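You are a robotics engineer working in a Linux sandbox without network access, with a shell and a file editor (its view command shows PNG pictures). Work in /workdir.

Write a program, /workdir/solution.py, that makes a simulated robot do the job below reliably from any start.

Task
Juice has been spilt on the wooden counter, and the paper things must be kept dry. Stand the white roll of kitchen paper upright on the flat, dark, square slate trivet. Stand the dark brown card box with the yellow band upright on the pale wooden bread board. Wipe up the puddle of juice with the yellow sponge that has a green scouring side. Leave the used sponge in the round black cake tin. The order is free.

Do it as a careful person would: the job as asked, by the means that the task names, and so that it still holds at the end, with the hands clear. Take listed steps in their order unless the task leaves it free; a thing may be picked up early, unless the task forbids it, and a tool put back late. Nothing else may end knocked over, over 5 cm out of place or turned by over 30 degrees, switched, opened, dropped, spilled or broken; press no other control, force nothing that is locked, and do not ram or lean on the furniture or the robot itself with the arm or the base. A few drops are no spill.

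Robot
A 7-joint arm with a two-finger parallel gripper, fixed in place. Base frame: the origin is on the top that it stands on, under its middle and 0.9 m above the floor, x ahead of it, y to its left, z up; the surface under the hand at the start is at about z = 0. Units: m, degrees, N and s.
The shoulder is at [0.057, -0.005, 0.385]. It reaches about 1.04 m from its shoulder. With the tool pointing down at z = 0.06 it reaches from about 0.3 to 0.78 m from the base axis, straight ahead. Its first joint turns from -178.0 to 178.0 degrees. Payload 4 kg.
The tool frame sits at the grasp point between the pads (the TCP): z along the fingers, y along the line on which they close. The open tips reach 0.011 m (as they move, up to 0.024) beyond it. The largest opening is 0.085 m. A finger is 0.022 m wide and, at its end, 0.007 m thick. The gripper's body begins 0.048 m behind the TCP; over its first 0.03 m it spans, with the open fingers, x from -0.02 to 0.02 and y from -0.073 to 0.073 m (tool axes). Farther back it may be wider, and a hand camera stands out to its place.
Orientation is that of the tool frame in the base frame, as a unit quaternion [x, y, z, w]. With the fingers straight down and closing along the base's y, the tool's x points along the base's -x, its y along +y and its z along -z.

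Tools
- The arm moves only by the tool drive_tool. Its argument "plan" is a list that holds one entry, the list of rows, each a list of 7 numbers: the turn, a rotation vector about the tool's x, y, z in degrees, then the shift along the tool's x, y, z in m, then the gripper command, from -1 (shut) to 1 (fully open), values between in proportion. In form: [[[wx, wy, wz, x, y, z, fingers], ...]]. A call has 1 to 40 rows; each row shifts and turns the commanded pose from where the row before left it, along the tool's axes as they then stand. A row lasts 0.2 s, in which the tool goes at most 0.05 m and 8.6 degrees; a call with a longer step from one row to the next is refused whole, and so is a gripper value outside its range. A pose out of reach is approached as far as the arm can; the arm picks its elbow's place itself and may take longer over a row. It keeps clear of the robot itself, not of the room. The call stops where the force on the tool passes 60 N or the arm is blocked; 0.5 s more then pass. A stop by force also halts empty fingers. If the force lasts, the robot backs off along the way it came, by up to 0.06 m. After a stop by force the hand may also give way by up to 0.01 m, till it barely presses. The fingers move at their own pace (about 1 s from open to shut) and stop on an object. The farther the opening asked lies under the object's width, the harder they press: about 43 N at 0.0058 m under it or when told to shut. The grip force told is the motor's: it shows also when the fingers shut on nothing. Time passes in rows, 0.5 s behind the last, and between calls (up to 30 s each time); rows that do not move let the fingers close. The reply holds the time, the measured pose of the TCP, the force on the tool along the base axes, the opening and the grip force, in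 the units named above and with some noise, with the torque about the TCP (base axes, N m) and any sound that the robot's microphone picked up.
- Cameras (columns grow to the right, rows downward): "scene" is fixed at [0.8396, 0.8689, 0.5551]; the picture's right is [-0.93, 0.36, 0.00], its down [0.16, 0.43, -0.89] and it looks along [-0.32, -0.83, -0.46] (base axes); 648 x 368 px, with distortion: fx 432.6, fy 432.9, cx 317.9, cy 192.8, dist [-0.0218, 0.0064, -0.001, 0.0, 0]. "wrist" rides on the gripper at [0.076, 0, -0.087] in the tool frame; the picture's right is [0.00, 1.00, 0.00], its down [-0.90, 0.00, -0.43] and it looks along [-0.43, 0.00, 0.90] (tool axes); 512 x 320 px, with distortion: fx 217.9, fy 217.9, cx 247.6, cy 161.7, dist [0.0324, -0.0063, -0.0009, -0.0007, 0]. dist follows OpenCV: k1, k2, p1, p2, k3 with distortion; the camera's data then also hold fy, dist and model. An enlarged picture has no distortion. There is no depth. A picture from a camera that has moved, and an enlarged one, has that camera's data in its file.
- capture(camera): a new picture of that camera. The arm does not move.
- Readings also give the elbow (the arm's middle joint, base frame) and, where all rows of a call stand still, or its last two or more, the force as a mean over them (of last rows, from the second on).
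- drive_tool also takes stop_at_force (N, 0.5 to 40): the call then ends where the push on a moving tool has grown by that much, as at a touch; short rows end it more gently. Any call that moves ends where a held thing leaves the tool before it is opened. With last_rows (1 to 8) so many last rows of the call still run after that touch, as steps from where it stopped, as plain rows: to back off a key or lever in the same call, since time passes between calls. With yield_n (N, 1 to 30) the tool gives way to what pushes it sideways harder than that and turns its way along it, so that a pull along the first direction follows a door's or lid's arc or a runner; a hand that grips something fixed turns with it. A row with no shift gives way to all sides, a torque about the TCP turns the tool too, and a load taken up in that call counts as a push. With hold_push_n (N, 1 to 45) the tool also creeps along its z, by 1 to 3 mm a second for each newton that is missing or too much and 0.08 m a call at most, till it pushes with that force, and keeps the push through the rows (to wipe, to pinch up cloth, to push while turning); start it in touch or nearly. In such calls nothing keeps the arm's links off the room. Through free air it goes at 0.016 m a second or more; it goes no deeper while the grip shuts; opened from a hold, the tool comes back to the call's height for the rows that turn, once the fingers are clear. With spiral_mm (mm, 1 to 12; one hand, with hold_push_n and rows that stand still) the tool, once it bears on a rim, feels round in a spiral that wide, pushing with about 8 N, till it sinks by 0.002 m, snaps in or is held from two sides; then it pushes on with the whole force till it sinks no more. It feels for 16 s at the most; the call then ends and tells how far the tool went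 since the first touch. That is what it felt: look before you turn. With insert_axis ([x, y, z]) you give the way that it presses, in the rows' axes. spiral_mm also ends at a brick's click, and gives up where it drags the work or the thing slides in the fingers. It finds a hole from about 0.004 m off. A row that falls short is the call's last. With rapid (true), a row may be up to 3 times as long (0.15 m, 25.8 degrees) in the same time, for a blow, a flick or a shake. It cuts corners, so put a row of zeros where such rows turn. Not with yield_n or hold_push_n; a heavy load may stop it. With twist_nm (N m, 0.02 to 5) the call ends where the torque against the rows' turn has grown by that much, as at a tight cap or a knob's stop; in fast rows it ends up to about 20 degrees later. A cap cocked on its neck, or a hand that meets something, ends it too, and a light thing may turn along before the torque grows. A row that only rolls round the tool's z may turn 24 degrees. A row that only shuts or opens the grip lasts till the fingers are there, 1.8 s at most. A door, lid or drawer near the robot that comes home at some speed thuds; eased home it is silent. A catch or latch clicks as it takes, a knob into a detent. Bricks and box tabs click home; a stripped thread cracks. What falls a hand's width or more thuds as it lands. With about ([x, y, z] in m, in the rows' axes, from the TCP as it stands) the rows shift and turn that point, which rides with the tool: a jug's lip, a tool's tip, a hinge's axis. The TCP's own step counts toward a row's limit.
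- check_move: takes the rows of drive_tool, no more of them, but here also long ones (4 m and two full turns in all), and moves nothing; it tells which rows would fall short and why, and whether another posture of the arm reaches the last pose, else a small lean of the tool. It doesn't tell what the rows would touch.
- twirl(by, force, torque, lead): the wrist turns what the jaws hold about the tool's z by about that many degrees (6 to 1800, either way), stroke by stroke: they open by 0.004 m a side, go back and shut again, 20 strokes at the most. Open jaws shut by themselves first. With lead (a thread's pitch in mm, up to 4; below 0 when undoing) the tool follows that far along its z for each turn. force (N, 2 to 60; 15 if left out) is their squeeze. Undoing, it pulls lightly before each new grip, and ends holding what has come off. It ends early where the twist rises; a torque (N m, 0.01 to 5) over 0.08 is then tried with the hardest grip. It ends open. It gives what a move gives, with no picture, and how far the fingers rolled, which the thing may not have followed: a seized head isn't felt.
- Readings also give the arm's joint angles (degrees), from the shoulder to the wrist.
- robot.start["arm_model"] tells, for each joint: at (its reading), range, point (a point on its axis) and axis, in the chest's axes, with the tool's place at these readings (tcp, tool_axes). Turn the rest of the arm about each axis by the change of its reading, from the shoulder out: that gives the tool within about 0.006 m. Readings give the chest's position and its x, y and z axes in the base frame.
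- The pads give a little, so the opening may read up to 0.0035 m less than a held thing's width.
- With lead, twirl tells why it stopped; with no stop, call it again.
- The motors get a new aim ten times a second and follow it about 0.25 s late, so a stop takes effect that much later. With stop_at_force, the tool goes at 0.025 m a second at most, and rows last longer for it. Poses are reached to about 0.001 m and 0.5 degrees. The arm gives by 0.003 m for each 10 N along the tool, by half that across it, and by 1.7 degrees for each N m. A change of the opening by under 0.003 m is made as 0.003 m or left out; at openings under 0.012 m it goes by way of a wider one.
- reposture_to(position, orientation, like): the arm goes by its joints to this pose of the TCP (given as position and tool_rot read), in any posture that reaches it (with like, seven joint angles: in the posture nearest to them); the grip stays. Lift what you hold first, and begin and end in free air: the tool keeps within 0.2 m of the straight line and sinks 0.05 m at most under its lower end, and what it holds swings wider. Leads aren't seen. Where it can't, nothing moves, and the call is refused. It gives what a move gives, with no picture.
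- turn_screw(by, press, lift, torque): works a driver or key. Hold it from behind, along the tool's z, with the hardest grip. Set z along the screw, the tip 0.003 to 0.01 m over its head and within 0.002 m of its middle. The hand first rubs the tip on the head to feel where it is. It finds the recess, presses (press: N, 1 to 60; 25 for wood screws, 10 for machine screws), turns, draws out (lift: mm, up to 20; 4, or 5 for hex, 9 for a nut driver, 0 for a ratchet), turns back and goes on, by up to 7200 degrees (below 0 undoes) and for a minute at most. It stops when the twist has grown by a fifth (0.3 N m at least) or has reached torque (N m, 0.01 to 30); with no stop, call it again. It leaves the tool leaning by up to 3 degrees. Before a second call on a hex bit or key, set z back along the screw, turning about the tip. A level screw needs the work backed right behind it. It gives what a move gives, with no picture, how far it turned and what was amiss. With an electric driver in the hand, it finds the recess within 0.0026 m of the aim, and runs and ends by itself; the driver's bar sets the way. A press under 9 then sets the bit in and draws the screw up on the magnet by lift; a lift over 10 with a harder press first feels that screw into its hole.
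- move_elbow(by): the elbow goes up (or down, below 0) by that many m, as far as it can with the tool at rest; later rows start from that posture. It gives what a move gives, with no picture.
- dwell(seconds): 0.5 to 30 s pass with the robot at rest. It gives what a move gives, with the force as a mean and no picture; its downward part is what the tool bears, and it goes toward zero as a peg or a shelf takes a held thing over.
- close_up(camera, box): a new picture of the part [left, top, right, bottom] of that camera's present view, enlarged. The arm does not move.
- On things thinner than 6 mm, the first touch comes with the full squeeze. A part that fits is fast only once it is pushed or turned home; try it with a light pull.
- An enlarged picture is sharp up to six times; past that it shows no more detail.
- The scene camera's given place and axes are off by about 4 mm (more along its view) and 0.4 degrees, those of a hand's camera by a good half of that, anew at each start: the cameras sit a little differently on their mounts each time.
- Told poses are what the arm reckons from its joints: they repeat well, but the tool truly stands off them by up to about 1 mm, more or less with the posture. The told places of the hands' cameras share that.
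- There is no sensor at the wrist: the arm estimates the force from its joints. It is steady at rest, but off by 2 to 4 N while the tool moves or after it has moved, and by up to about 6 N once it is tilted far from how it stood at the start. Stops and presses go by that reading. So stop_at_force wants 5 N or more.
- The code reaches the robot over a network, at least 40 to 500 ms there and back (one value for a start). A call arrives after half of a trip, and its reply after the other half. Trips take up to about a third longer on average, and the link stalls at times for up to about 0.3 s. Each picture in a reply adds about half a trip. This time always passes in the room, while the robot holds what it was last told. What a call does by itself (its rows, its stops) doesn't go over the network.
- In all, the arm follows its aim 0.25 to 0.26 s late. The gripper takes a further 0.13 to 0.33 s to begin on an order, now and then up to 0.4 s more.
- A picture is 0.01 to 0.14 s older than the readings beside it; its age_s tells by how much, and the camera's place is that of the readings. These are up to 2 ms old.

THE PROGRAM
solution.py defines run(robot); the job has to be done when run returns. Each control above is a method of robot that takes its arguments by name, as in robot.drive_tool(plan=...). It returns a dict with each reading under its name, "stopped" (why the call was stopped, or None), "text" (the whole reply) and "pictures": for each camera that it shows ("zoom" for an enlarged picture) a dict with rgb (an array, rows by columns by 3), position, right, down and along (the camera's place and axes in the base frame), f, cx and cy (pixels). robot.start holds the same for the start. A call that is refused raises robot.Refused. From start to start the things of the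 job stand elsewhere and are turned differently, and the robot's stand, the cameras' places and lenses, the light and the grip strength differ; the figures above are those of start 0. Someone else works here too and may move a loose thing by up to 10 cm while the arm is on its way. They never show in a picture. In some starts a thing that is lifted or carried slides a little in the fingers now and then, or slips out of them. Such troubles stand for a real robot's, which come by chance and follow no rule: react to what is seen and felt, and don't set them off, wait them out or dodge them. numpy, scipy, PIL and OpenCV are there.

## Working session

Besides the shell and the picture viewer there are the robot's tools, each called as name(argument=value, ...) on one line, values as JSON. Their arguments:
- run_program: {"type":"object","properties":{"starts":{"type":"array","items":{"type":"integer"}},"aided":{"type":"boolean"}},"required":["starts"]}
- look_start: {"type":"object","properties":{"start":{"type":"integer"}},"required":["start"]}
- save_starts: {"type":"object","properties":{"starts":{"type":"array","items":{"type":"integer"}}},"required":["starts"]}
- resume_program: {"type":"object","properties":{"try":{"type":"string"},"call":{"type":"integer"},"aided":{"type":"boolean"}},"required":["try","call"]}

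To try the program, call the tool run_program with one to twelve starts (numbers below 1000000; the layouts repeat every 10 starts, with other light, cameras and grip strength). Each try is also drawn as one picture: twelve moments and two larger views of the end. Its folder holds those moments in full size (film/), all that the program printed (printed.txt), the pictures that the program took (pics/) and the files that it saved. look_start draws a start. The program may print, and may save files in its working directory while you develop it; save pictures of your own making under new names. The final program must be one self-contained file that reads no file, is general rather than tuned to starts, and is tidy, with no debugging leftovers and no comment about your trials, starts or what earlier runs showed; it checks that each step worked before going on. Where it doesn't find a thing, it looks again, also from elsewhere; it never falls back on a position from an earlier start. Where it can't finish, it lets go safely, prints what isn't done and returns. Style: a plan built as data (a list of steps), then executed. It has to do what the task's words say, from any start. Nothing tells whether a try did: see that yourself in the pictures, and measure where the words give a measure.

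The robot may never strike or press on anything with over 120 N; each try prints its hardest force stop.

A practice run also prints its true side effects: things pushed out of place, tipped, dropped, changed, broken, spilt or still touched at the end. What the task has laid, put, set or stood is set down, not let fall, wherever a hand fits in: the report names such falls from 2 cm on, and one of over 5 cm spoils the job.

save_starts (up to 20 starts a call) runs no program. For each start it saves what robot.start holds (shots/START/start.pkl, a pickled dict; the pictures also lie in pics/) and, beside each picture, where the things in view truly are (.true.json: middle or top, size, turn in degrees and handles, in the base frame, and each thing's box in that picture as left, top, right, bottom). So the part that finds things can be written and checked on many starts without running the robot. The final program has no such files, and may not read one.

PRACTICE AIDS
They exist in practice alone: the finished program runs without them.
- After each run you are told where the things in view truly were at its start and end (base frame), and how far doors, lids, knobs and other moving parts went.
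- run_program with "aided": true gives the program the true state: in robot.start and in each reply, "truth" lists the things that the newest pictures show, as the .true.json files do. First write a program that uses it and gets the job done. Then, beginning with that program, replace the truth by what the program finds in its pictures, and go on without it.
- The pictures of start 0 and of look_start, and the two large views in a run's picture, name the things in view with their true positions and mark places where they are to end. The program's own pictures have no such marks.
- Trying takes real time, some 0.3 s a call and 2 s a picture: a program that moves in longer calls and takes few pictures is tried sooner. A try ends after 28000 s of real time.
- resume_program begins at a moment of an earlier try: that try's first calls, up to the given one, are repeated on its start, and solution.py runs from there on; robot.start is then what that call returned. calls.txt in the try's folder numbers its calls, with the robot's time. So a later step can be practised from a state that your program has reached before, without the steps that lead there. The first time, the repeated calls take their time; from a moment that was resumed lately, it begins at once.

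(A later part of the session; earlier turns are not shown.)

```bash
cd /workdir && sed -n '494,530p' runs/023_start38/log.txt | cut -c1-200; cat dev/why.py; sed -n '300,345p' runs/023_start38/log.txt | grep -v choose | cut -c1-200
```

```text
  #216 drive t=402 [0.4033, 0.1635, 0.0332] [16.9, 51.5, -11.5, 119.0, 41.6, 13.3, 50.5] F [0.6, 0.5, 3.6] op 0.0461 6.6 stopped in row 26: the force on the tool changed by as much as was ask 
    touch [  0.403   0.164   0.033 115.418   0.097]
  #217 drive t=404 [0.4024, 0.1632, 0.0324] [17.2, 51.6, -11.2, 119.1, 41.7, 13.0, 50.3] F [1.5, 1.0, -0.4] op 0.082 0.0  
  #218 drive t=405 [0.4031, 0.1641, 0.0737] [12.9, 46.2, -17.5, 119.3, 39.0, 20.0, 53.1] F [-0.2, 0.4, -1.9] op 0.082 0.0  
    choose 5 0.0 [  0.26    0.323   0.45  135.     15.   ] None None
    choose 5 10.0 [  0.359   0.21    0.43  135.      0.   ] None None
    choose 5 20.0 [  0.493   0.345   0.42  135.      0.   ] None None
    choose 5 30.0 [  0.401   0.479   0.43  135.     12.   ] None None
    choose 5 40.0 [ 0.472  0.635  0.4   55.    35.   ] None None
  #219 picture 80 [(' roll', [0.561, 0.32, 0.143], 136.0, 0), ('y box', [0.487, 0.544, 0.08], -128.0, 0), ('ponge', [0.404, 0.16, 0.02], None, None)]
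    locate tin 0.18 (0.60) [0.407 0.21  0.    0.   ]
    locate tin 0.13 (0.85) [0.407 0.21  0.    0.   ]
    locate sponge 0.86 (1.00) [  0.404   0.153   0.    115.73 ]
    locate trivet 0.19 (0.60) [ 0.523  0.204  0.    -3.505]
    locate trivet 0.15 (0.85) [ 0.344  0.163  0.    -2.605]
    choose 4 0.0 [  0.154   0.331   0.29  135.      0.   ] None None
    choose 4 10.0 [  0.203   0.422   0.45  135.      0.   ] None None
    choose 4 20.0 [  0.387   0.338   0.49  135.      0.   ] None None
    choose 4 30.0 [  0.323   0.543   0.42  135.      0.   ] None None
  #220 picture 81 [(' roll', [0.561, 0.32, 0.143], 136.0, 0), ('y box', [0.487, 0.544, 0.08], -128.0, 0), ('ponge', [0.404, 0.16, 0.02], None, None)]
    locate tin 0.14 (0.85) [0.412 0.207 0.    0.   ]
    locate sponge 0.91 (1.00) [  0.404   0.154   0.    115.289]
    locate trivet 0.14 (0.85) [ 0.344  0.159  0.    -4.627]
Now: leave the sponge in the cake tin
  Trouble: the tin is not to be seen standing anywhere
  #221 drive t=410 [0.4029, 0.1647, 0.1238] [7.9, 40.2, -24.7, 118.5, 34.3, 28.3, 57.2] F [-1.1, 1.0, -0.7] op 0.082 0.0  
    choose 5 0.0 [  0.26    0.323   0.45  135.     15.   ] None None
    choose 5 10.0 [  0.359   0.21    0.43  135.      0.   ] None None
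    choose 5 20.0 [  0.493   0.345   0.42  135.      0.   ] None [[  0.403   0.165   0.344 115.418   0.061] [  0.448   0.255   0.382 125.209   0.031] [  0.493   0.345   0.42  135.      0.   ] [  0.493
  #222 drive t=416 [0.4931, 0.3447, 0.4175] [20.9, 40.0, -41.4, 54.8, 25.2, 92.9, 81.5] F [-1.7, 0.7, -2.8] op 0.082 0.0  
  #223 repos t=419 [0.4932, 0.3451, 0.4204] [37.9, 34.7, -1.2, 55.6, 0.8, 89.7, 96.2] F [-0.5, 0.3, -1.6] op 0.082 0.1  
  #224 drive t=420 [0.4932, 0.345, 0.4203] [37.9, 34.7, -1.3, 55.6, 0.9, 89.7, 96.2] F [-0.5, 0.3, -1.6] op 0.0848 0.0  
  #225 picture 82 [(' roll', [0.561, 0.32, 0.143], 136.0, 0), ('y box', [0.487, 0.544, 0.08], -128.0, 0), ('ponge', [0.404, 0.16, 0.02], None, None)]
    choose 4 0.0 [  0.26    0.323   0.45  135.     15.   ] None [[  0.493   0.345   0.42  135.078  -0.106] [  0.377   0.334   0.435 135.039   7.447] [  0.26    0.323   0.45  135.     15.   ] [  0.26  
  #226 drive t=422 [0.2588, 0.3232, 0.45] [37.6, 8.2, -10.0, 91.6, -13.7, 79.6, 89.8] F [-0.4, 0.9, -0.8] op 0.0848 0.1  
  #227 picture 83 [(' roll', [0.561, 0.32, 0.143], 136.0, 0), ('y box', [0.487, 0.544, 0.08], -128.0, 0), ('ponge', [0.404, 0.16, 0.02], None, None)]
    choose 3 10.0 [  0.359   0.21    0.43  135.      0.   ] None [[  0.259   0.323   0.45  134.887  14.852] [  0.309   0.267   0.44  134.943   7.426] [  0.359   0.21    0.43  135.      0.   ] [  0.359
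"""why routes fail: why.py L SEED"""
import sys,collections; sys.path.insert(0,'dev')
import numpy as np, src as S, fake as F
from itertools import compress
def route(self,start,joints,work,opening,load):
    r=_route(self,start,joints,work,opening,load)
    if r is None:
        C=collections.Counter(); ends=np.array([start,work[0]]); eg,ss=self.clearance(ends,opening,load)-.003,S.strain(ends)[0]
        for way in self.ways(*ends,load):
            poses=S.subdivide(way,.02,7); near=np.linalg.norm(poses[:,None,:2]-ends[:,:2],axis=-1)<.05
            if (S.strain(poses)>near[:,0]*(ss+.003)).any(): C['strain']+=1; continue
            if (self.clearance(poses,opening,load)<np.where(near,eg,np.inf).min(1,initial=self.TRAVEL)).any(): C['clear']+=1; continue
            if sum(v for k,v in C.items() if k[0] in 'qlji')>24: C['untried']+=1; continue
            low,high=np.minimum(S.EASY_JOINTS[:,0],joints-S.JOINT_SLACK),np.maximum(S.EASY_JOINTS[:,1],joints+S.JOINT_SLACK); q=joints; why='link'
            for p in S.subdivide([*way,*work],.03,8):
                f=self.arm.inverse(q,p)
                if f is None: why='ik'; break
                bad=(f<low)|(f>high)
                if bad.any(): why='q%d%s'%(np.argmax(bad)+1,'-' if (f<low).any() else '+'); break
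                if (abs(f-q)>.3).any(): why='jump'; break
                q=f
            C[why]+=1
        print('FAIL',load and load.name,start.round(2),work[0].round(2),np.degrees(joints).round()[[1,2,4]],dict(C),flush=True); N[0]+=1
        if N[0]>=int(sys.argv[3]): sys.exit()
    return r
N=[0]; _route=S.Planner.route; S.Planner.route=route
F.trial(int(sys.argv[1]),int(sys.argv[2]),list(S.KINDS) if int(sys.argv[2]) else [])
    sag 0.0 [52 54 66 72 60 51 42 35 39 37 34 37 36 33 26 22 16 10  5  2  0  0  0  0  0  0  0  0  0  0  0]
  #126 drive t=222 [0.3759, 0.4084, 0.1706] [57.3, 42.8, 6.5, 137.1, 3.1, -47.6, -6.1] F [-0.9, 3.9, -4.5] op 0.044 41.0  
  #127 picture 43 [(' roll', [0.561, 0.32, 0.143], 136.0, 0), ('y box', [0.398, 0.437, 0.113], -129.0, 0), ('ponge', [0.079, 0.264, 0.016], None, None)]
    sag 0.0 [58 71 78 78 61 53 46 43 44 36 35 37 36 33 29 27 21 14  8  4  1  1  1  1  1  1  1  1  1  1  1]
shift board [-0.012 -0.089]
  #128 drive t=227 [0.4136, 0.4942, 0.1713] [58.6, 44.8, 5.3, 120.2, 2.7, -32.7, -5.9] F [-0.7, 3.2, -4.0] op 0.044 40.3  
  #129 picture 44 [(' roll', [0.561, 0.32, 0.143], 136.0, 0), ('y box', [0.435, 0.523, 0.114], -127.0, 0), ('ponge', [0.079, 0.264, 0.016], None, None)]
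    sag 0.0 [43 54 72 81 73 66 53 42 36 37 38 33 36 37 33 27 17  9  5  1  1  1  1  1  1  1  1  1  1  1  1]
    locate board? 0.03 (0.62) [ 0.536  0.694  0.    33.942]
    locate board?! -0.00 (0.62) [ 0.515  0.712  0.    37.303]
    locate board?? 0.64 (0.62) [ 0.526  0.799  0.    41.108]
  #130 drive t=231 [0.442, 0.5792, 0.1726] [59.0, 49.2, 3.4, 103.1, 3.3, -20.1, -5.8] F [-0.5, 1.8, -3.7] op 0.044 36.1  
  #131 picture 45 [(' roll', [0.561, 0.32, 0.143], 136.0, 0), ('y box', [0.449, 0.588, 0.08], -124.0, 0), ('ponge', [0.079, 0.264, 0.016], None, None)]
    sag 0.038 [ 7  9 11 14 15 18 21 22 22 22 22 21 24 26 25 24 24 26 34 45 49 51 54 49 44 34 30 29 25 29 36]
  Trouble: the box has slid in the fingers
  #132 drive t=235 [0.4781, 0.5355, 0.1999] [54.1, 45.0, 3.3, 106.4, 4.7, -19.8, -6.0] F [-0.4, 3.6, -4.5] op 0.044 35.8  
  #133 picture 46 [(' roll', [0.561, 0.32, 0.143], 136.0, 0), ('y box', [0.486, 0.544, 0.108], -128.0, 1), ('ponge', [0.079, 0.264, 0.016], None, None)]
    locate board? 0.81 (0.81) [ 0.527  0.802  0.    41.108]
  #134 drive t=238 [0.4784, 0.5358, 0.1725] [54.3, 48.5, 3.5, 106.4, 4.1, -23.1, -5.7] F [0.8, 3.0, -2.6] op 0.044 35.5 stopped in row 9: the force on the tool changed by as much as was aske 
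    touch [ 0.478  0.536  0.172 52.071 48.176]
  #135 drive t=239 [0.4784, 0.5357, 0.1725] [54.3, 48.5, 3.5, 106.4, 4.1, -23.2, -5.7] F [0.6, 3.6, -1.6] op 0.0752 0.0  
  #136 drive t=241 [0.4787, 0.5355, 0.2374] [53.6, 40.5, 2.5, 105.6, 4.7, -14.3, -5.6] F [-1.2, 3.6, -0.7] op 0.0752 0.1  
  #137 drive t=243 [0.4785, 0.5355, 0.2881] [52.9, 34.9, 1.4, 103.7, 5.1, -6.8, -5.5] F [0.1, 2.8, -1.8] op 0.0752 0.1  
  #138 drive t=246 [0.4719, 0.6348, 0.3994] [55.6, 39.9, -3.6, 60.4, 5.0, 44.7, -4.9] F [-0.9, 2.0, 0.3] op 0.0752 0.1  
  #139 drive t=247 [0.4719, 0.6341, 0.3999] [55.6, 39.8, -3.6, 60.4, 5.0, 44.7, -4.9] F [-1.1, 3.4, 1.0] op 0.0853 0.0  
  #140 picture 47 [(' roll', [0.561, 0.32, 0.143], 136.0, 0), ('y box', [0.487, 0.544, 0.08], -128.0, 0), ('ponge', [0.079, 0.264, 0.016], None, None)]
  #141 drive t=250 [0.4017, 0.479, 0.4311] [37.5, 42.3, -29.4, 45.1, 7.7, 93.4, 76.0] F [0.4, -0.4, 0.5] op 0.0853 0.2  
  #142 repos t=252 [0.4011, 0.4793, 0.4295] [48.9, 39.7, 2.1, 45.9, -13.4, 94.0, 86.5] F [-0.8, 0.6, -0.7] op 0.0853 0.0  
  #143 picture 48 [(' roll', [0.561, 0.32, 0.143], 136.0, 0), ('y box', [0.487, 0.544, 0.08], -128.0, 0), ('ponge', [0.079, 0.264, 0.016], None, None)]
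  #144 drive t=254 [0.4937, 0.3443, 0.4203] [40.7, 34.3, 5.1, 56.1, -2.9, 89.4, 98.6] F [-0.9, 2.2, 0.3] op 0.0853 0.0  
  #145 picture 49 [(' roll', [0.561, 0.32, 0.143], 136.0, 0), ('y box', [0.487, 0.544, 0.08], -128.0, 0), ('ponge', [0.079, 0.264, 0.016], None, None)]
  #146 drive t=257 [0.3587, 0.2109, 0.4303] [40.0, 7.5, 5.8, 93.9, -0.8, 78.3, 101.1] F [-1.1, 1.0, -0.6] op 0.0853 0.0  
  #147 picture 50 [(' roll', [0.561, 0.32, 0.143], 136.0, 0), ('y box', [0.487, 0.544, 0.08], -128.0, 0), ('ponge', [0.079, 0.264, 0.016], None, None)]
  #148 drive t=259 [0.2609, 0.3229, 0.4497] [45.0, 8.5, -0.8, 91.2, -15.1, 80.7, 91.5] F [0.3, 0.3, -0.5] op 0.0853 0.1  
  #149 picture 51 [(' roll', [0.561, 0.32, 0.143], 136.0, 0), ('y box', [0.487, 0.544, 0.08], -128.0, 0), ('ponge', [0.079, 0.264, 0.016], None, None)]
    locate roll 0.74 (1.00) [0.562 0.323 0.008 0.   ]
    locate box 0.59 (1.00) [ 0.488  0.549  0.    53.452]
    locate box 0.59 (0.85) [ 0.488  0.549  0.    53.452]
```

```bash
cd /workdir && wc -l dev/src.py && sed -n 1,480p dev/src.py
```

```text
1373 dev/src.py
"""Stand the paper things in dry places, wipe up the juice and leave the sponge in the cake tin.

Units are metres and degrees. A pose of the tool is (x, y, z, yaw, tilt): at tilt 0 the fingers
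point down, the hand camera is on the side that yaw points to and the fingers close across it;
a positive tilt swings the fingertips toward that side.
"""
from contextlib import suppress
from dataclasses import dataclass, replace
from functools import lru_cache
from itertools import compress, product
from typing import Callable, NamedTuple

import cv2
import numpy as np
from scipy import ndimage
from scipy.spatial import cKDTree
from scipy.spatial.transform import Rotation


class Trouble(Exception):
    """Something did not go as planned."""


class NoWay(Trouble):
    """No clear and reachable way was found; nothing has moved."""


class Lost(Trouble):
    """A thing is not where it was last seen."""


def attempt(action, *arguments):
    """Runs an action and tells whether it went without trouble."""
    try:
        action(*arguments)
    except Trouble as trouble:
        print(f'  Trouble: {trouble}')
        return False
    return True


# ---------------------------------------------------------------- geometry

ARM_AXIS = np.array([0.06, 0.0])


def heading(yaw):
    return np.stack([np.cos(np.radians(yaw)), np.sin(np.radians(yaw))], axis=-1)


def bearing(vectors):
    return np.degrees(np.arctan2(vectors[..., 1], vectors[..., 0]))


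def turned(vectors, yaw):
    cos, sin = np.cos(np.radians(yaw)), np.sin(np.radians(yaw))
    x, y = vectors[..., 0], vectors[..., 1]
    return np.stack([cos * x - sin * y, sin * x + cos * y], axis=-1)


def at_height(points, z):
    return np.concatenate([points, np.broadcast_to(z, points.shape[:-1])[..., None]], axis=-1)


def wrapped(angle, period=360.0):
    return (angle + period / 2) % period - period / 2


def nearest_angle(angle, reference, period=360.0):
    return reference + wrapped(angle - reference, period)


def grid(*axes):
    return np.stack(np.meshgrid(*axes, indexing='ij'), axis=-1)


def attitude(poses):
    yaw, tilt = poses[..., 3], poses[..., 4]
    return Rotation.from_euler('ZYX', np.stack([yaw, -tilt, np.full_like(yaw, 180.0)], -1), degrees=True)


def carried(poses, points):
    """Base-frame places of tool-frame points at each of the poses."""
    return poses[:, None, :3] + points @ attitude(poses).as_matrix().transpose(0, 2, 1)


def raised(pose, by):
    return pose + [0, 0, by, 0, 0]


def swung(pose, by):
    """The pose turned about the arm's axis."""
    return np.r_[ARM_AXIS + turned(pose[:2] - ARM_AXIS, by), pose[2], pose[3] + by, pose[4]]


def subdivide(waypoints, shift, turn):
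    """Poses along the waypoints, at most the given shift and turn apart."""
    poses = [waypoints[0]]
    for a, b in zip(waypoints, waypoints[1:]):
        count = max(np.linalg.norm(b[:3] - a[:3]) / shift, np.linalg.norm(b[3:] - a[3:]) / turn)
        poses.extend(np.linspace(a, b, int(np.ceil(count - 1e-6)) + 1)[1:])
    return np.array(poses)


def prism_distance(sideways, upward):
    """Signed distance to a prism, from the signed distances to its outline and to its span of heights."""
    outside = np.hypot(np.maximum(sideways, 0), np.maximum(upward, 0))
    return outside + np.minimum(np.maximum(sideways, upward), 0)


@dataclass(frozen=True)
class Prism:
    """An upright block, cylinder or tub; x, y, z is the middle of its foot and its length lies along yaw."""
    length: float
    width: float
    height: float
    round: bool = False
    hollow: bool = False
    x: float = 0.0
    y: float = 0.0
    z: float = 0.0
    yaw: float = 0.0

    @property
    def xy(self):
        return np.array([self.x, self.y])

    @property
    def top(self):
        return self.z + self.height

    @property
    def floor(self):
        """The height at which another thing stands on or in this one."""
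        return self.z + 0.004 if self.hollow else self.top

    @property
    def symmetry(self):
        """The least turn after which a block looks the same."""
        return 90.0 if self.length == self.width else 180.0

    def at(self, xy, yaw, z=None):
        return replace(self, x=xy[0], y=xy[1], yaw=yaw, z=self.z if z is None else z)

    def shift_from(self, other):
        """How far its rim lies from that of the same prism in another place."""
        turn = 0.0 if self.round else wrapped(self.yaw - other.yaw, self.symmetry)
        return np.linalg.norm(self.xy - other.xy) + abs(np.radians(turn)) * self.length / 2

    def outline(self, count):
        """Points round the outline and their outward normals, in the prism's own axes."""
        if self.round:
            normals = heading(np.arange(count) * 360.0 / count)
            return normals * self.length / 2, normals
        points, normals = [], []
        for side, (depth, span) in enumerate([(self.length, self.width), (self.width, self.length)] * 2):
            share = max(3, round(count / 2 * span / (self.length + self.width)))
            along = ((np.arange(share) + 0.5) / share - 0.5) * span
            points.append(turned(np.c_[np.full(share, depth / 2), along], 90 * side))
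            normals.append(np.tile(heading(90 * side), (share, 1)))
        return np.vstack(points), np.vstack(normals)

    def skin(self, grow=0.0):
        """Base-frame points round the foot and round the top, corners included."""
        points, normals = self.outline(20)
        points = points + grow * normals
        if not self.round:
            corners = grid([-1, 1], [-1, 1]).reshape(-1, 2) * [self.length / 2 + grow, self.width / 2 + grow]
            points = np.vstack([points, corners])
        points = self.xy + turned(points, self.yaw)
        return np.vstack([at_height(points, self.z), at_height(points, self.top)])

    def sideways(self, points):
        """Signed distance of points from the outline, seen from above."""
        local = turned(points[..., :2] - self.xy, -self.yaw)
        if self.round:
            return np.linalg.norm(local, axis=-1) - self.length / 2
        return prism_distance(np.abs(local[..., 0]) - self.length / 2, np.abs(local[..., 1]) - self.width / 2)

    def distance(self, points):
        sideways, z = self.sideways(points), points[..., 2]
        return prism_distance(np.abs(sideways) if self.hollow else sideways, np.maximum(self.z - z, z - self.top))


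@dataclass(frozen=True)
class Counter:
    """The counter runs along a wall; normal points from the wall into the room."""
    normal: np.ndarray
    wall: float
    DEPTH = 0.535

    def from_wall(self, points):
        return points[..., :2] @ self.normal - self.wall

    def point(self, along, out):
        """The place that lies so far along the counter from the arm's axis and so far out from the wall."""
        forward = turned(self.normal, -90 * np.sign(self.normal[1]))
        outward = out - self.from_wall(ARM_AXIS)
        return ARM_AXIS + np.multiply.outer(along, forward) + np.multiply.outer(outward, self.normal)

    def cells(self, size):
        along, out = np.arange(-0.05, 1.3, size), np.arange(0, self.DEPTH, size)
        return self.point(*np.meshgrid(along, out, indexing='ij'))


# ---------------------------------------------------------------- the robot

SHOULDER = np.array([0.06, 0.0, 0.385])
WRIST_REACH = (0.262, 0.725)
UPPER_ARM, FOREARM, HAND = 0.4208, 0.3143, 0.3095
EASY_JOINTS = np.radians([[-110, 110], [2, 120], [-45, 45], [12, 142], [-65, 65], [-112, 112], [-165, 165]])
JOINT_SLACK = np.radians([3, 3, 20, 3, 20, 3, 3])
FULL_OPENING = 0.085
LINK_RADIUS = 0.055
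STAND = (Prism(0.212, 0.348, 0.10, x=0.016, y=0.039),
         Prism(0.18, 0.18, 0.06, round=True, x=0.06),
         Prism(0.11, 0.11, 0.44, round=True, x=0.06),
         Prism(0.07, 0.07, 1.2, round=True, x=-0.055, y=0.168))


def hand_balls(opening):
    """Balls (x, y, z, radius) in the tool frame that cover the fingers, the gripper and its cameras."""
    half = opening / 2
    side = np.array([[0, half + 0.003, 0.008, 0.012], [0, half + 0.004, -0.012, 0.012],
                     [0, half + 0.012, -0.035, 0.018], [0, 0.6 * half + 0.025, -0.062, 0.024],
                     [0.06, 0.02, -0.16, 0.03]])
    middle = [[0, 0, -0.085, 0.04], [0, 0, -0.12, 0.042], [0, 0, -0.16, 0.047], [0, 0, -0.21, 0.047],
              [0, 0, -0.26, 0.05], [0, 0, -0.31, 0.06], [0.076, 0, -0.097, 0.026], [0.05, 0, -0.12, 0.025]]
    return np.vstack([side, side * [1, -1, 1, 1], middle])


def finger_hulls(opening):
    """Tool-frame corners of convex pieces that cover what the hand camera sees of the gripper."""
    half = opening / 2
    tip = 0.027 - 0.17 * opening
    pad = grid([-0.013, 0.013], [half - 0.003, half + 0.01], [tip - 0.042, tip]).reshape(-1, 3)
    link = np.vstack([grid([-0.016, 0.016], [half - 0.003, half + 0.026], [tip - 0.036]).reshape(-1, 3),
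                      grid([-0.022, 0.022], [0.01, 0.075], [-0.062]).reshape(-1, 3)])
    palm = grid([-0.03, 0.03], [-0.04, 0.04], [-0.052]).reshape(-1, 3)
    return [pad, link, pad * [1, -1, 1], link * [1, -1, 1], palm]


def shoulder_to_wrist(poses):
    tilt = np.radians(poses[..., 4:])
    backward = np.concatenate([-heading(poses[..., 3]) * np.sin(tilt), np.cos(tilt)], axis=-1)
    return poses[..., :3] + HAND * backward - SHOULDER


def strain(poses):
    """How far each pose lies outside what the arm reaches with its upper arm leaning forward; 0 inside."""
    wrists = shoulder_to_wrist(poses)
    span = np.linalg.norm(wrists, axis=1)
    from_elbow = np.hypot(np.hypot(wrists[:, 0], wrists[:, 1]) - 0.045, np.minimum(wrists[:, 2] - UPPER_ARM, 0))
    twist = np.abs(poses[:, 3] - bearing(wrists))
    excesses = [WRIST_REACH[0] - span, span - WRIST_REACH[1], FOREARM - from_elbow, (twist - 158) / 500]
    return np.max(excesses, axis=0, initial=0.0)


class Arm:
    """Drives the robot and foresees what its joints will do."""

    def __init__(self, robot):
        self.robot, self.state = robot, robot.start
        model = self.state['arm_model']
        chest, axes = np.array(self.state['chest position']), np.array(self.state['chest axes'])
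        self.zero = np.radians(model['at'])
        self.points, self.axes = chest + np.array(model['point']) @ axes, np.array(model['axis']) @ axes
        self.tcp, self.tool_axes = chest + np.array(model['tcp']) @ axes, (np.array(model['tool_axes']) @ axes).T
        self.aim = FULL_OPENING
        self.yaw = 0.0

    @property
    def joints(self):
        return np.radians(self.state['joint angles'])

    @property
    def opening(self):
        return self.state['opening']

    @property
    def pose(self):
        yaw, pitch, _ = Rotation.from_quat(self.state['tool_rot']).as_euler('ZYX', degrees=True)
        return np.r_[self.state['position'], nearest_angle(yaw, self.yaw), -pitch]

    def forward(self, joints):
        """Points on the joints, their axes, and the tool's place and axes."""
        rotation, shift, points, axes = np.eye(3), np.zeros(3), [], []
        turns = Rotation.from_rotvec(self.axes * (joints - self.zero)[:, None]).as_matrix()
        for turn, point, axis in zip(turns, self.points, self.axes):
            points.append(rotation @ point + shift)
            axes.append(rotation @ axis)
            shift, rotation = shift + rotation @ (point - turn @ point), rotation @ turn
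        return np.array(points), np.array(axes), rotation @ self.tcp + shift, rotation @ self.tool_axes

    def inverse(self, joints, pose):
        """The joint angles for a pose, by damped least squares from the given ones, or None."""
        wanted = attitude(pose).as_matrix()
        for _ in range(40):
            points, axes, tcp, tool_axes = self.forward(joints)
            error = np.r_[pose[:3] - tcp, 0.3 * Rotation.from_matrix(wanted @ tool_axes.T).as_rotvec()]
            if np.abs(error).max() < 5e-4:
                return joints
            jacobian = np.vstack([np.cross(axes, tcp - points).T, 0.3 * axes.T])
            joints = joints + jacobian.T @ np.linalg.solve(jacobian @ jacobian.T + 4e-4 * np.eye(6), error)
        return None

    def rehearse(self, joints, poses):
        """The last joint angles and points on the links as the tool follows the poses; None, None if that is hard."""
        low = np.minimum(EASY_JOINTS[:, 0], joints - JOINT_SLACK)
        high = np.maximum(EASY_JOINTS[:, 1], joints + JOINT_SLACK)
        links = []
        for pose in poses:
            following = self.inverse(joints, pose)
            if following is None or np.any((following < low) | (following > high) | (np.abs(following - joints) > 0.3)):
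                return None, None
            joints = following
            points = self.forward(joints)[0]
            links += [np.linspace(points[2], points[3], 4), np.linspace(points[3], points[5], 6)]
        return joints, np.vstack(links)

    def paced(self, poses, turn):
        """The poses, with more put between them where a joint would turn by more than so many degrees in a row."""
        joints, paced = self.joints, [poses[0]]
        for pose in poses[1:]:
            following = self.inverse(joints, pose)
            following = joints if following is None else following
            count = np.clip(np.ceil(np.degrees(np.abs(following - joints)[:6].max()) / turn), 1, 6)
            paced.extend(np.linspace(paced[-1], pose, int(count) + 1)[1:])
            joints = following
        return np.array(paced)

    def call(self, control, **arguments):
        try:
            return control(**arguments)
        except self.robot.Refused as refusal:
            raise Trouble(f'the robot refused: {refusal}') from refusal

    def drive(self, rows, **options):
        for first in range(0, len(rows), 40):
            self.state = self.call(self.robot.drive_tool, plan=[rows[first:first + 40]], **options)
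            if self.state['stopped']:
                break
        return self.state['stopped']

    def move(self, waypoints, step=0.04, turn=8.0, **options):
        """Follows the waypoints; returns why the arm stopped on the way, or None."""
        poses = self.paced(subdivide([self.pose, *waypoints], step, turn), 0.75 * turn)
        frames = [Rotation.from_quat(self.state['tool_rot']), *map(attitude, poses[1:])]
        rows = [np.r_[(old.inv() * new).as_rotvec(degrees=True), old.inv().apply(shift), self.fingers()].tolist()
                for old, new, shift in zip(frames, frames[1:], np.diff(poses[:, :3], axis=0))]
        stopped = self.drive(rows, **options)
        self.yaw = bearing(self.pose[:2] - ARM_AXIS) + np.degrees(self.joints[6]) if stopped else poses[-1, 3]
        return stopped

    def go(self, waypoints, step=0.04, turn=8.0, **options):
        """Like move, but the arm has to arrive; a small miss is made good once the arm has come to rest."""
        def miss():
            return np.linalg.norm(self.pose[:3] - waypoints[-1][:3])

        stopped = self.move(waypoints, step, turn, **options)
        if not stopped and 0.004 < miss() < 0.03:
            self.grip(self.aim)
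            stopped = self.move(waypoints[-1:], 0.005, turn, **options)
        if stopped or miss() > 0.008:
            raise Trouble(f'the hand did not arrive: {stopped or "out of reach"}')

    def fingers(self):
        return 2 * self.aim / FULL_OPENING - 1

    def grip(self, opening):
        self.aim = opening
        self.drive([[0, 0, 0, 0, 0, 0, self.fingers()]] * 2)

    def upright(self, pose):
        """The joint angles for a pose with the elbow up and the arm in one upright plane, or None."""
        azimuth = bearing(pose[:2] - ARM_AXIS)
        return self.inverse(np.radians([azimuth, 15, 0, 85, 0, 80, pose[3] - azimuth]), pose)

    def straighten(self, pose):
        """Goes to a pose in free air in the upright posture."""
        like = self.upright(pose)
        if like is None:
            raise NoWay('no upright posture reaches that pose')
        self.state = self.call(self.robot.reposture_to, position=pose[:3].tolist(),
                               orientation=attitude(pose).as_quat().tolist(), like=np.degrees(like).tolist())
        self.yaw = pose[3]
        if self.state['stopped']:
            raise Trouble(f'the arm did not take up its posture: {self.state["stopped"]}')

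    def photograph(self, camera='wrist'):
        return self.call(self.robot.capture, camera=camera)['pictures'][camera]


# ---------------------------------------------------------------- seeing

def ramp(values, zero, one):
    return np.clip((values - zero) / (one - zero), 0, 1)


class View:
    """A picture as log brightness, redness and yellowness, with NaN where the hand hides the scene."""

    def __init__(self, picture, hulls=()):
        self.camera = picture
        logs = np.log(cv2.GaussianBlur(picture['rgb'].astype(np.float32), (0, 0), 0.9) + 4)
        self.colour = np.dstack([logs.mean(-1), logs[..., 0] - logs[..., 1], logs[..., 1] - logs[..., 2]])
        self.colour[self.covered(hulls)] = np.nan

    def project(self, points, clamp=False):
        """Pixels of base-frame points; far outside the view they are NaN, or with clamp only rough."""
        camera = self.camera
        offsets = points - camera['position']
        depth = np.maximum(offsets @ camera['along'], 1e-3)
        x, y = offsets @ camera['right'] / depth, offsets @ camera['down'] / depth
        k1, k2, p1, p2, k3 = camera['dist']
        r2 = x * x + y * y
        r2 = np.where(r2 < 2.6, r2, 0.0 if clamp else np.nan)
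        gain = 1 + r2 * (k1 + r2 * (k2 + r2 * k3))
        if not clamp:
            x, y = x + 2 * p1 * x * y + p2 * (r2 + 2 * x * x), y + p1 * (r2 + 2 * y * y) + 2 * p2 * x * y
        return np.stack([camera['f'] * gain * x + camera['cx'], camera['fy'] * gain * y + camera['cy']], axis=-1)

    def covered(self, hulls):
        """The pixels that the convex hulls of some sets of points cover."""
        mask = np.zeros(self.camera['rgb'].shape[:2], np.uint8)
        for points in hulls:
            points = points[(points - self.camera['position']) @ self.camera['along'] > 0.005]
            if len(points) > 2:
                pixels = self.project(points, clamp=True).round().astype(np.int32)
                cv2.fillConvexPoly(mask, cv2.convexHull(pixels), 1)
        return mask > 0

    def sample(self, layer, points):
        pixels = np.nan_to_num(self.project(points), nan=-9.0)
        return ndimage.map_coordinates(layer, [pixels[..., 1], pixels[..., 0]], order=1, cval=np.nan)

    def colours_at(self, points):
        return np.stack([self.sample(self.colour[..., channel], points) for channel in range(3)])

    def layer(self, tint, wood, hidden, margin=0.006):
        """How much each pixel has a tint, judged against the colour of the wood; NaN behind the hidden prisms."""
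        layer = tint(*np.moveaxis(self.colour - wood, -1, 0))
        layer[self.covered([prism.skin(margin) for prism in hidden])] = np.nan
        return layer


# Tints: how much a colour, taken relative to that of the counter's wood, is like that of a thing.

def warmth(red, yellow):
    return red - 0.5 * yellow


def dark(light, red, yellow):
    return ramp(red + yellow, -0.12, -0.32) * ramp(light, 0.5, 0.2) * ramp(red, -0.6, -0.45)


def black(light, red, yellow):
    return dark(light, red, yellow) * ramp(warmth(red, yellow), -0.04, -0.09)


def brown_or_yellow(light, red, yellow):
    brown = ramp(red + yellow, -0.12, -0.26) * ramp(light, 0.4, 0.12) * ramp(warmth(red, yellow), -0.14, -0.09)
    return np.maximum(brown, ramp(yellow, 0.4, 0.7))


def white(light, red, yellow):
    return ramp(red + yellow, -0.25, -0.45) * ramp(light, 0.1, 0.6)


def pale(light, red, yellow):
    hue = ramp(warmth(red, yellow), -0.04, -0.08) * ramp(warmth(red, yellow), -0.17, -0.135)
    return hue * ramp(light, 0.2, 0.45) * ramp(yellow, -0.32, -0.22)


def green_or_yellow(light, red, yellow):
    return ramp(warmth(red, yellow), -0.3, -0.55)


def wooden(light, red, yellow):
    return ramp(red + yellow, -0.35, -0.15) * ramp(red, -0.3, -0.15)
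```

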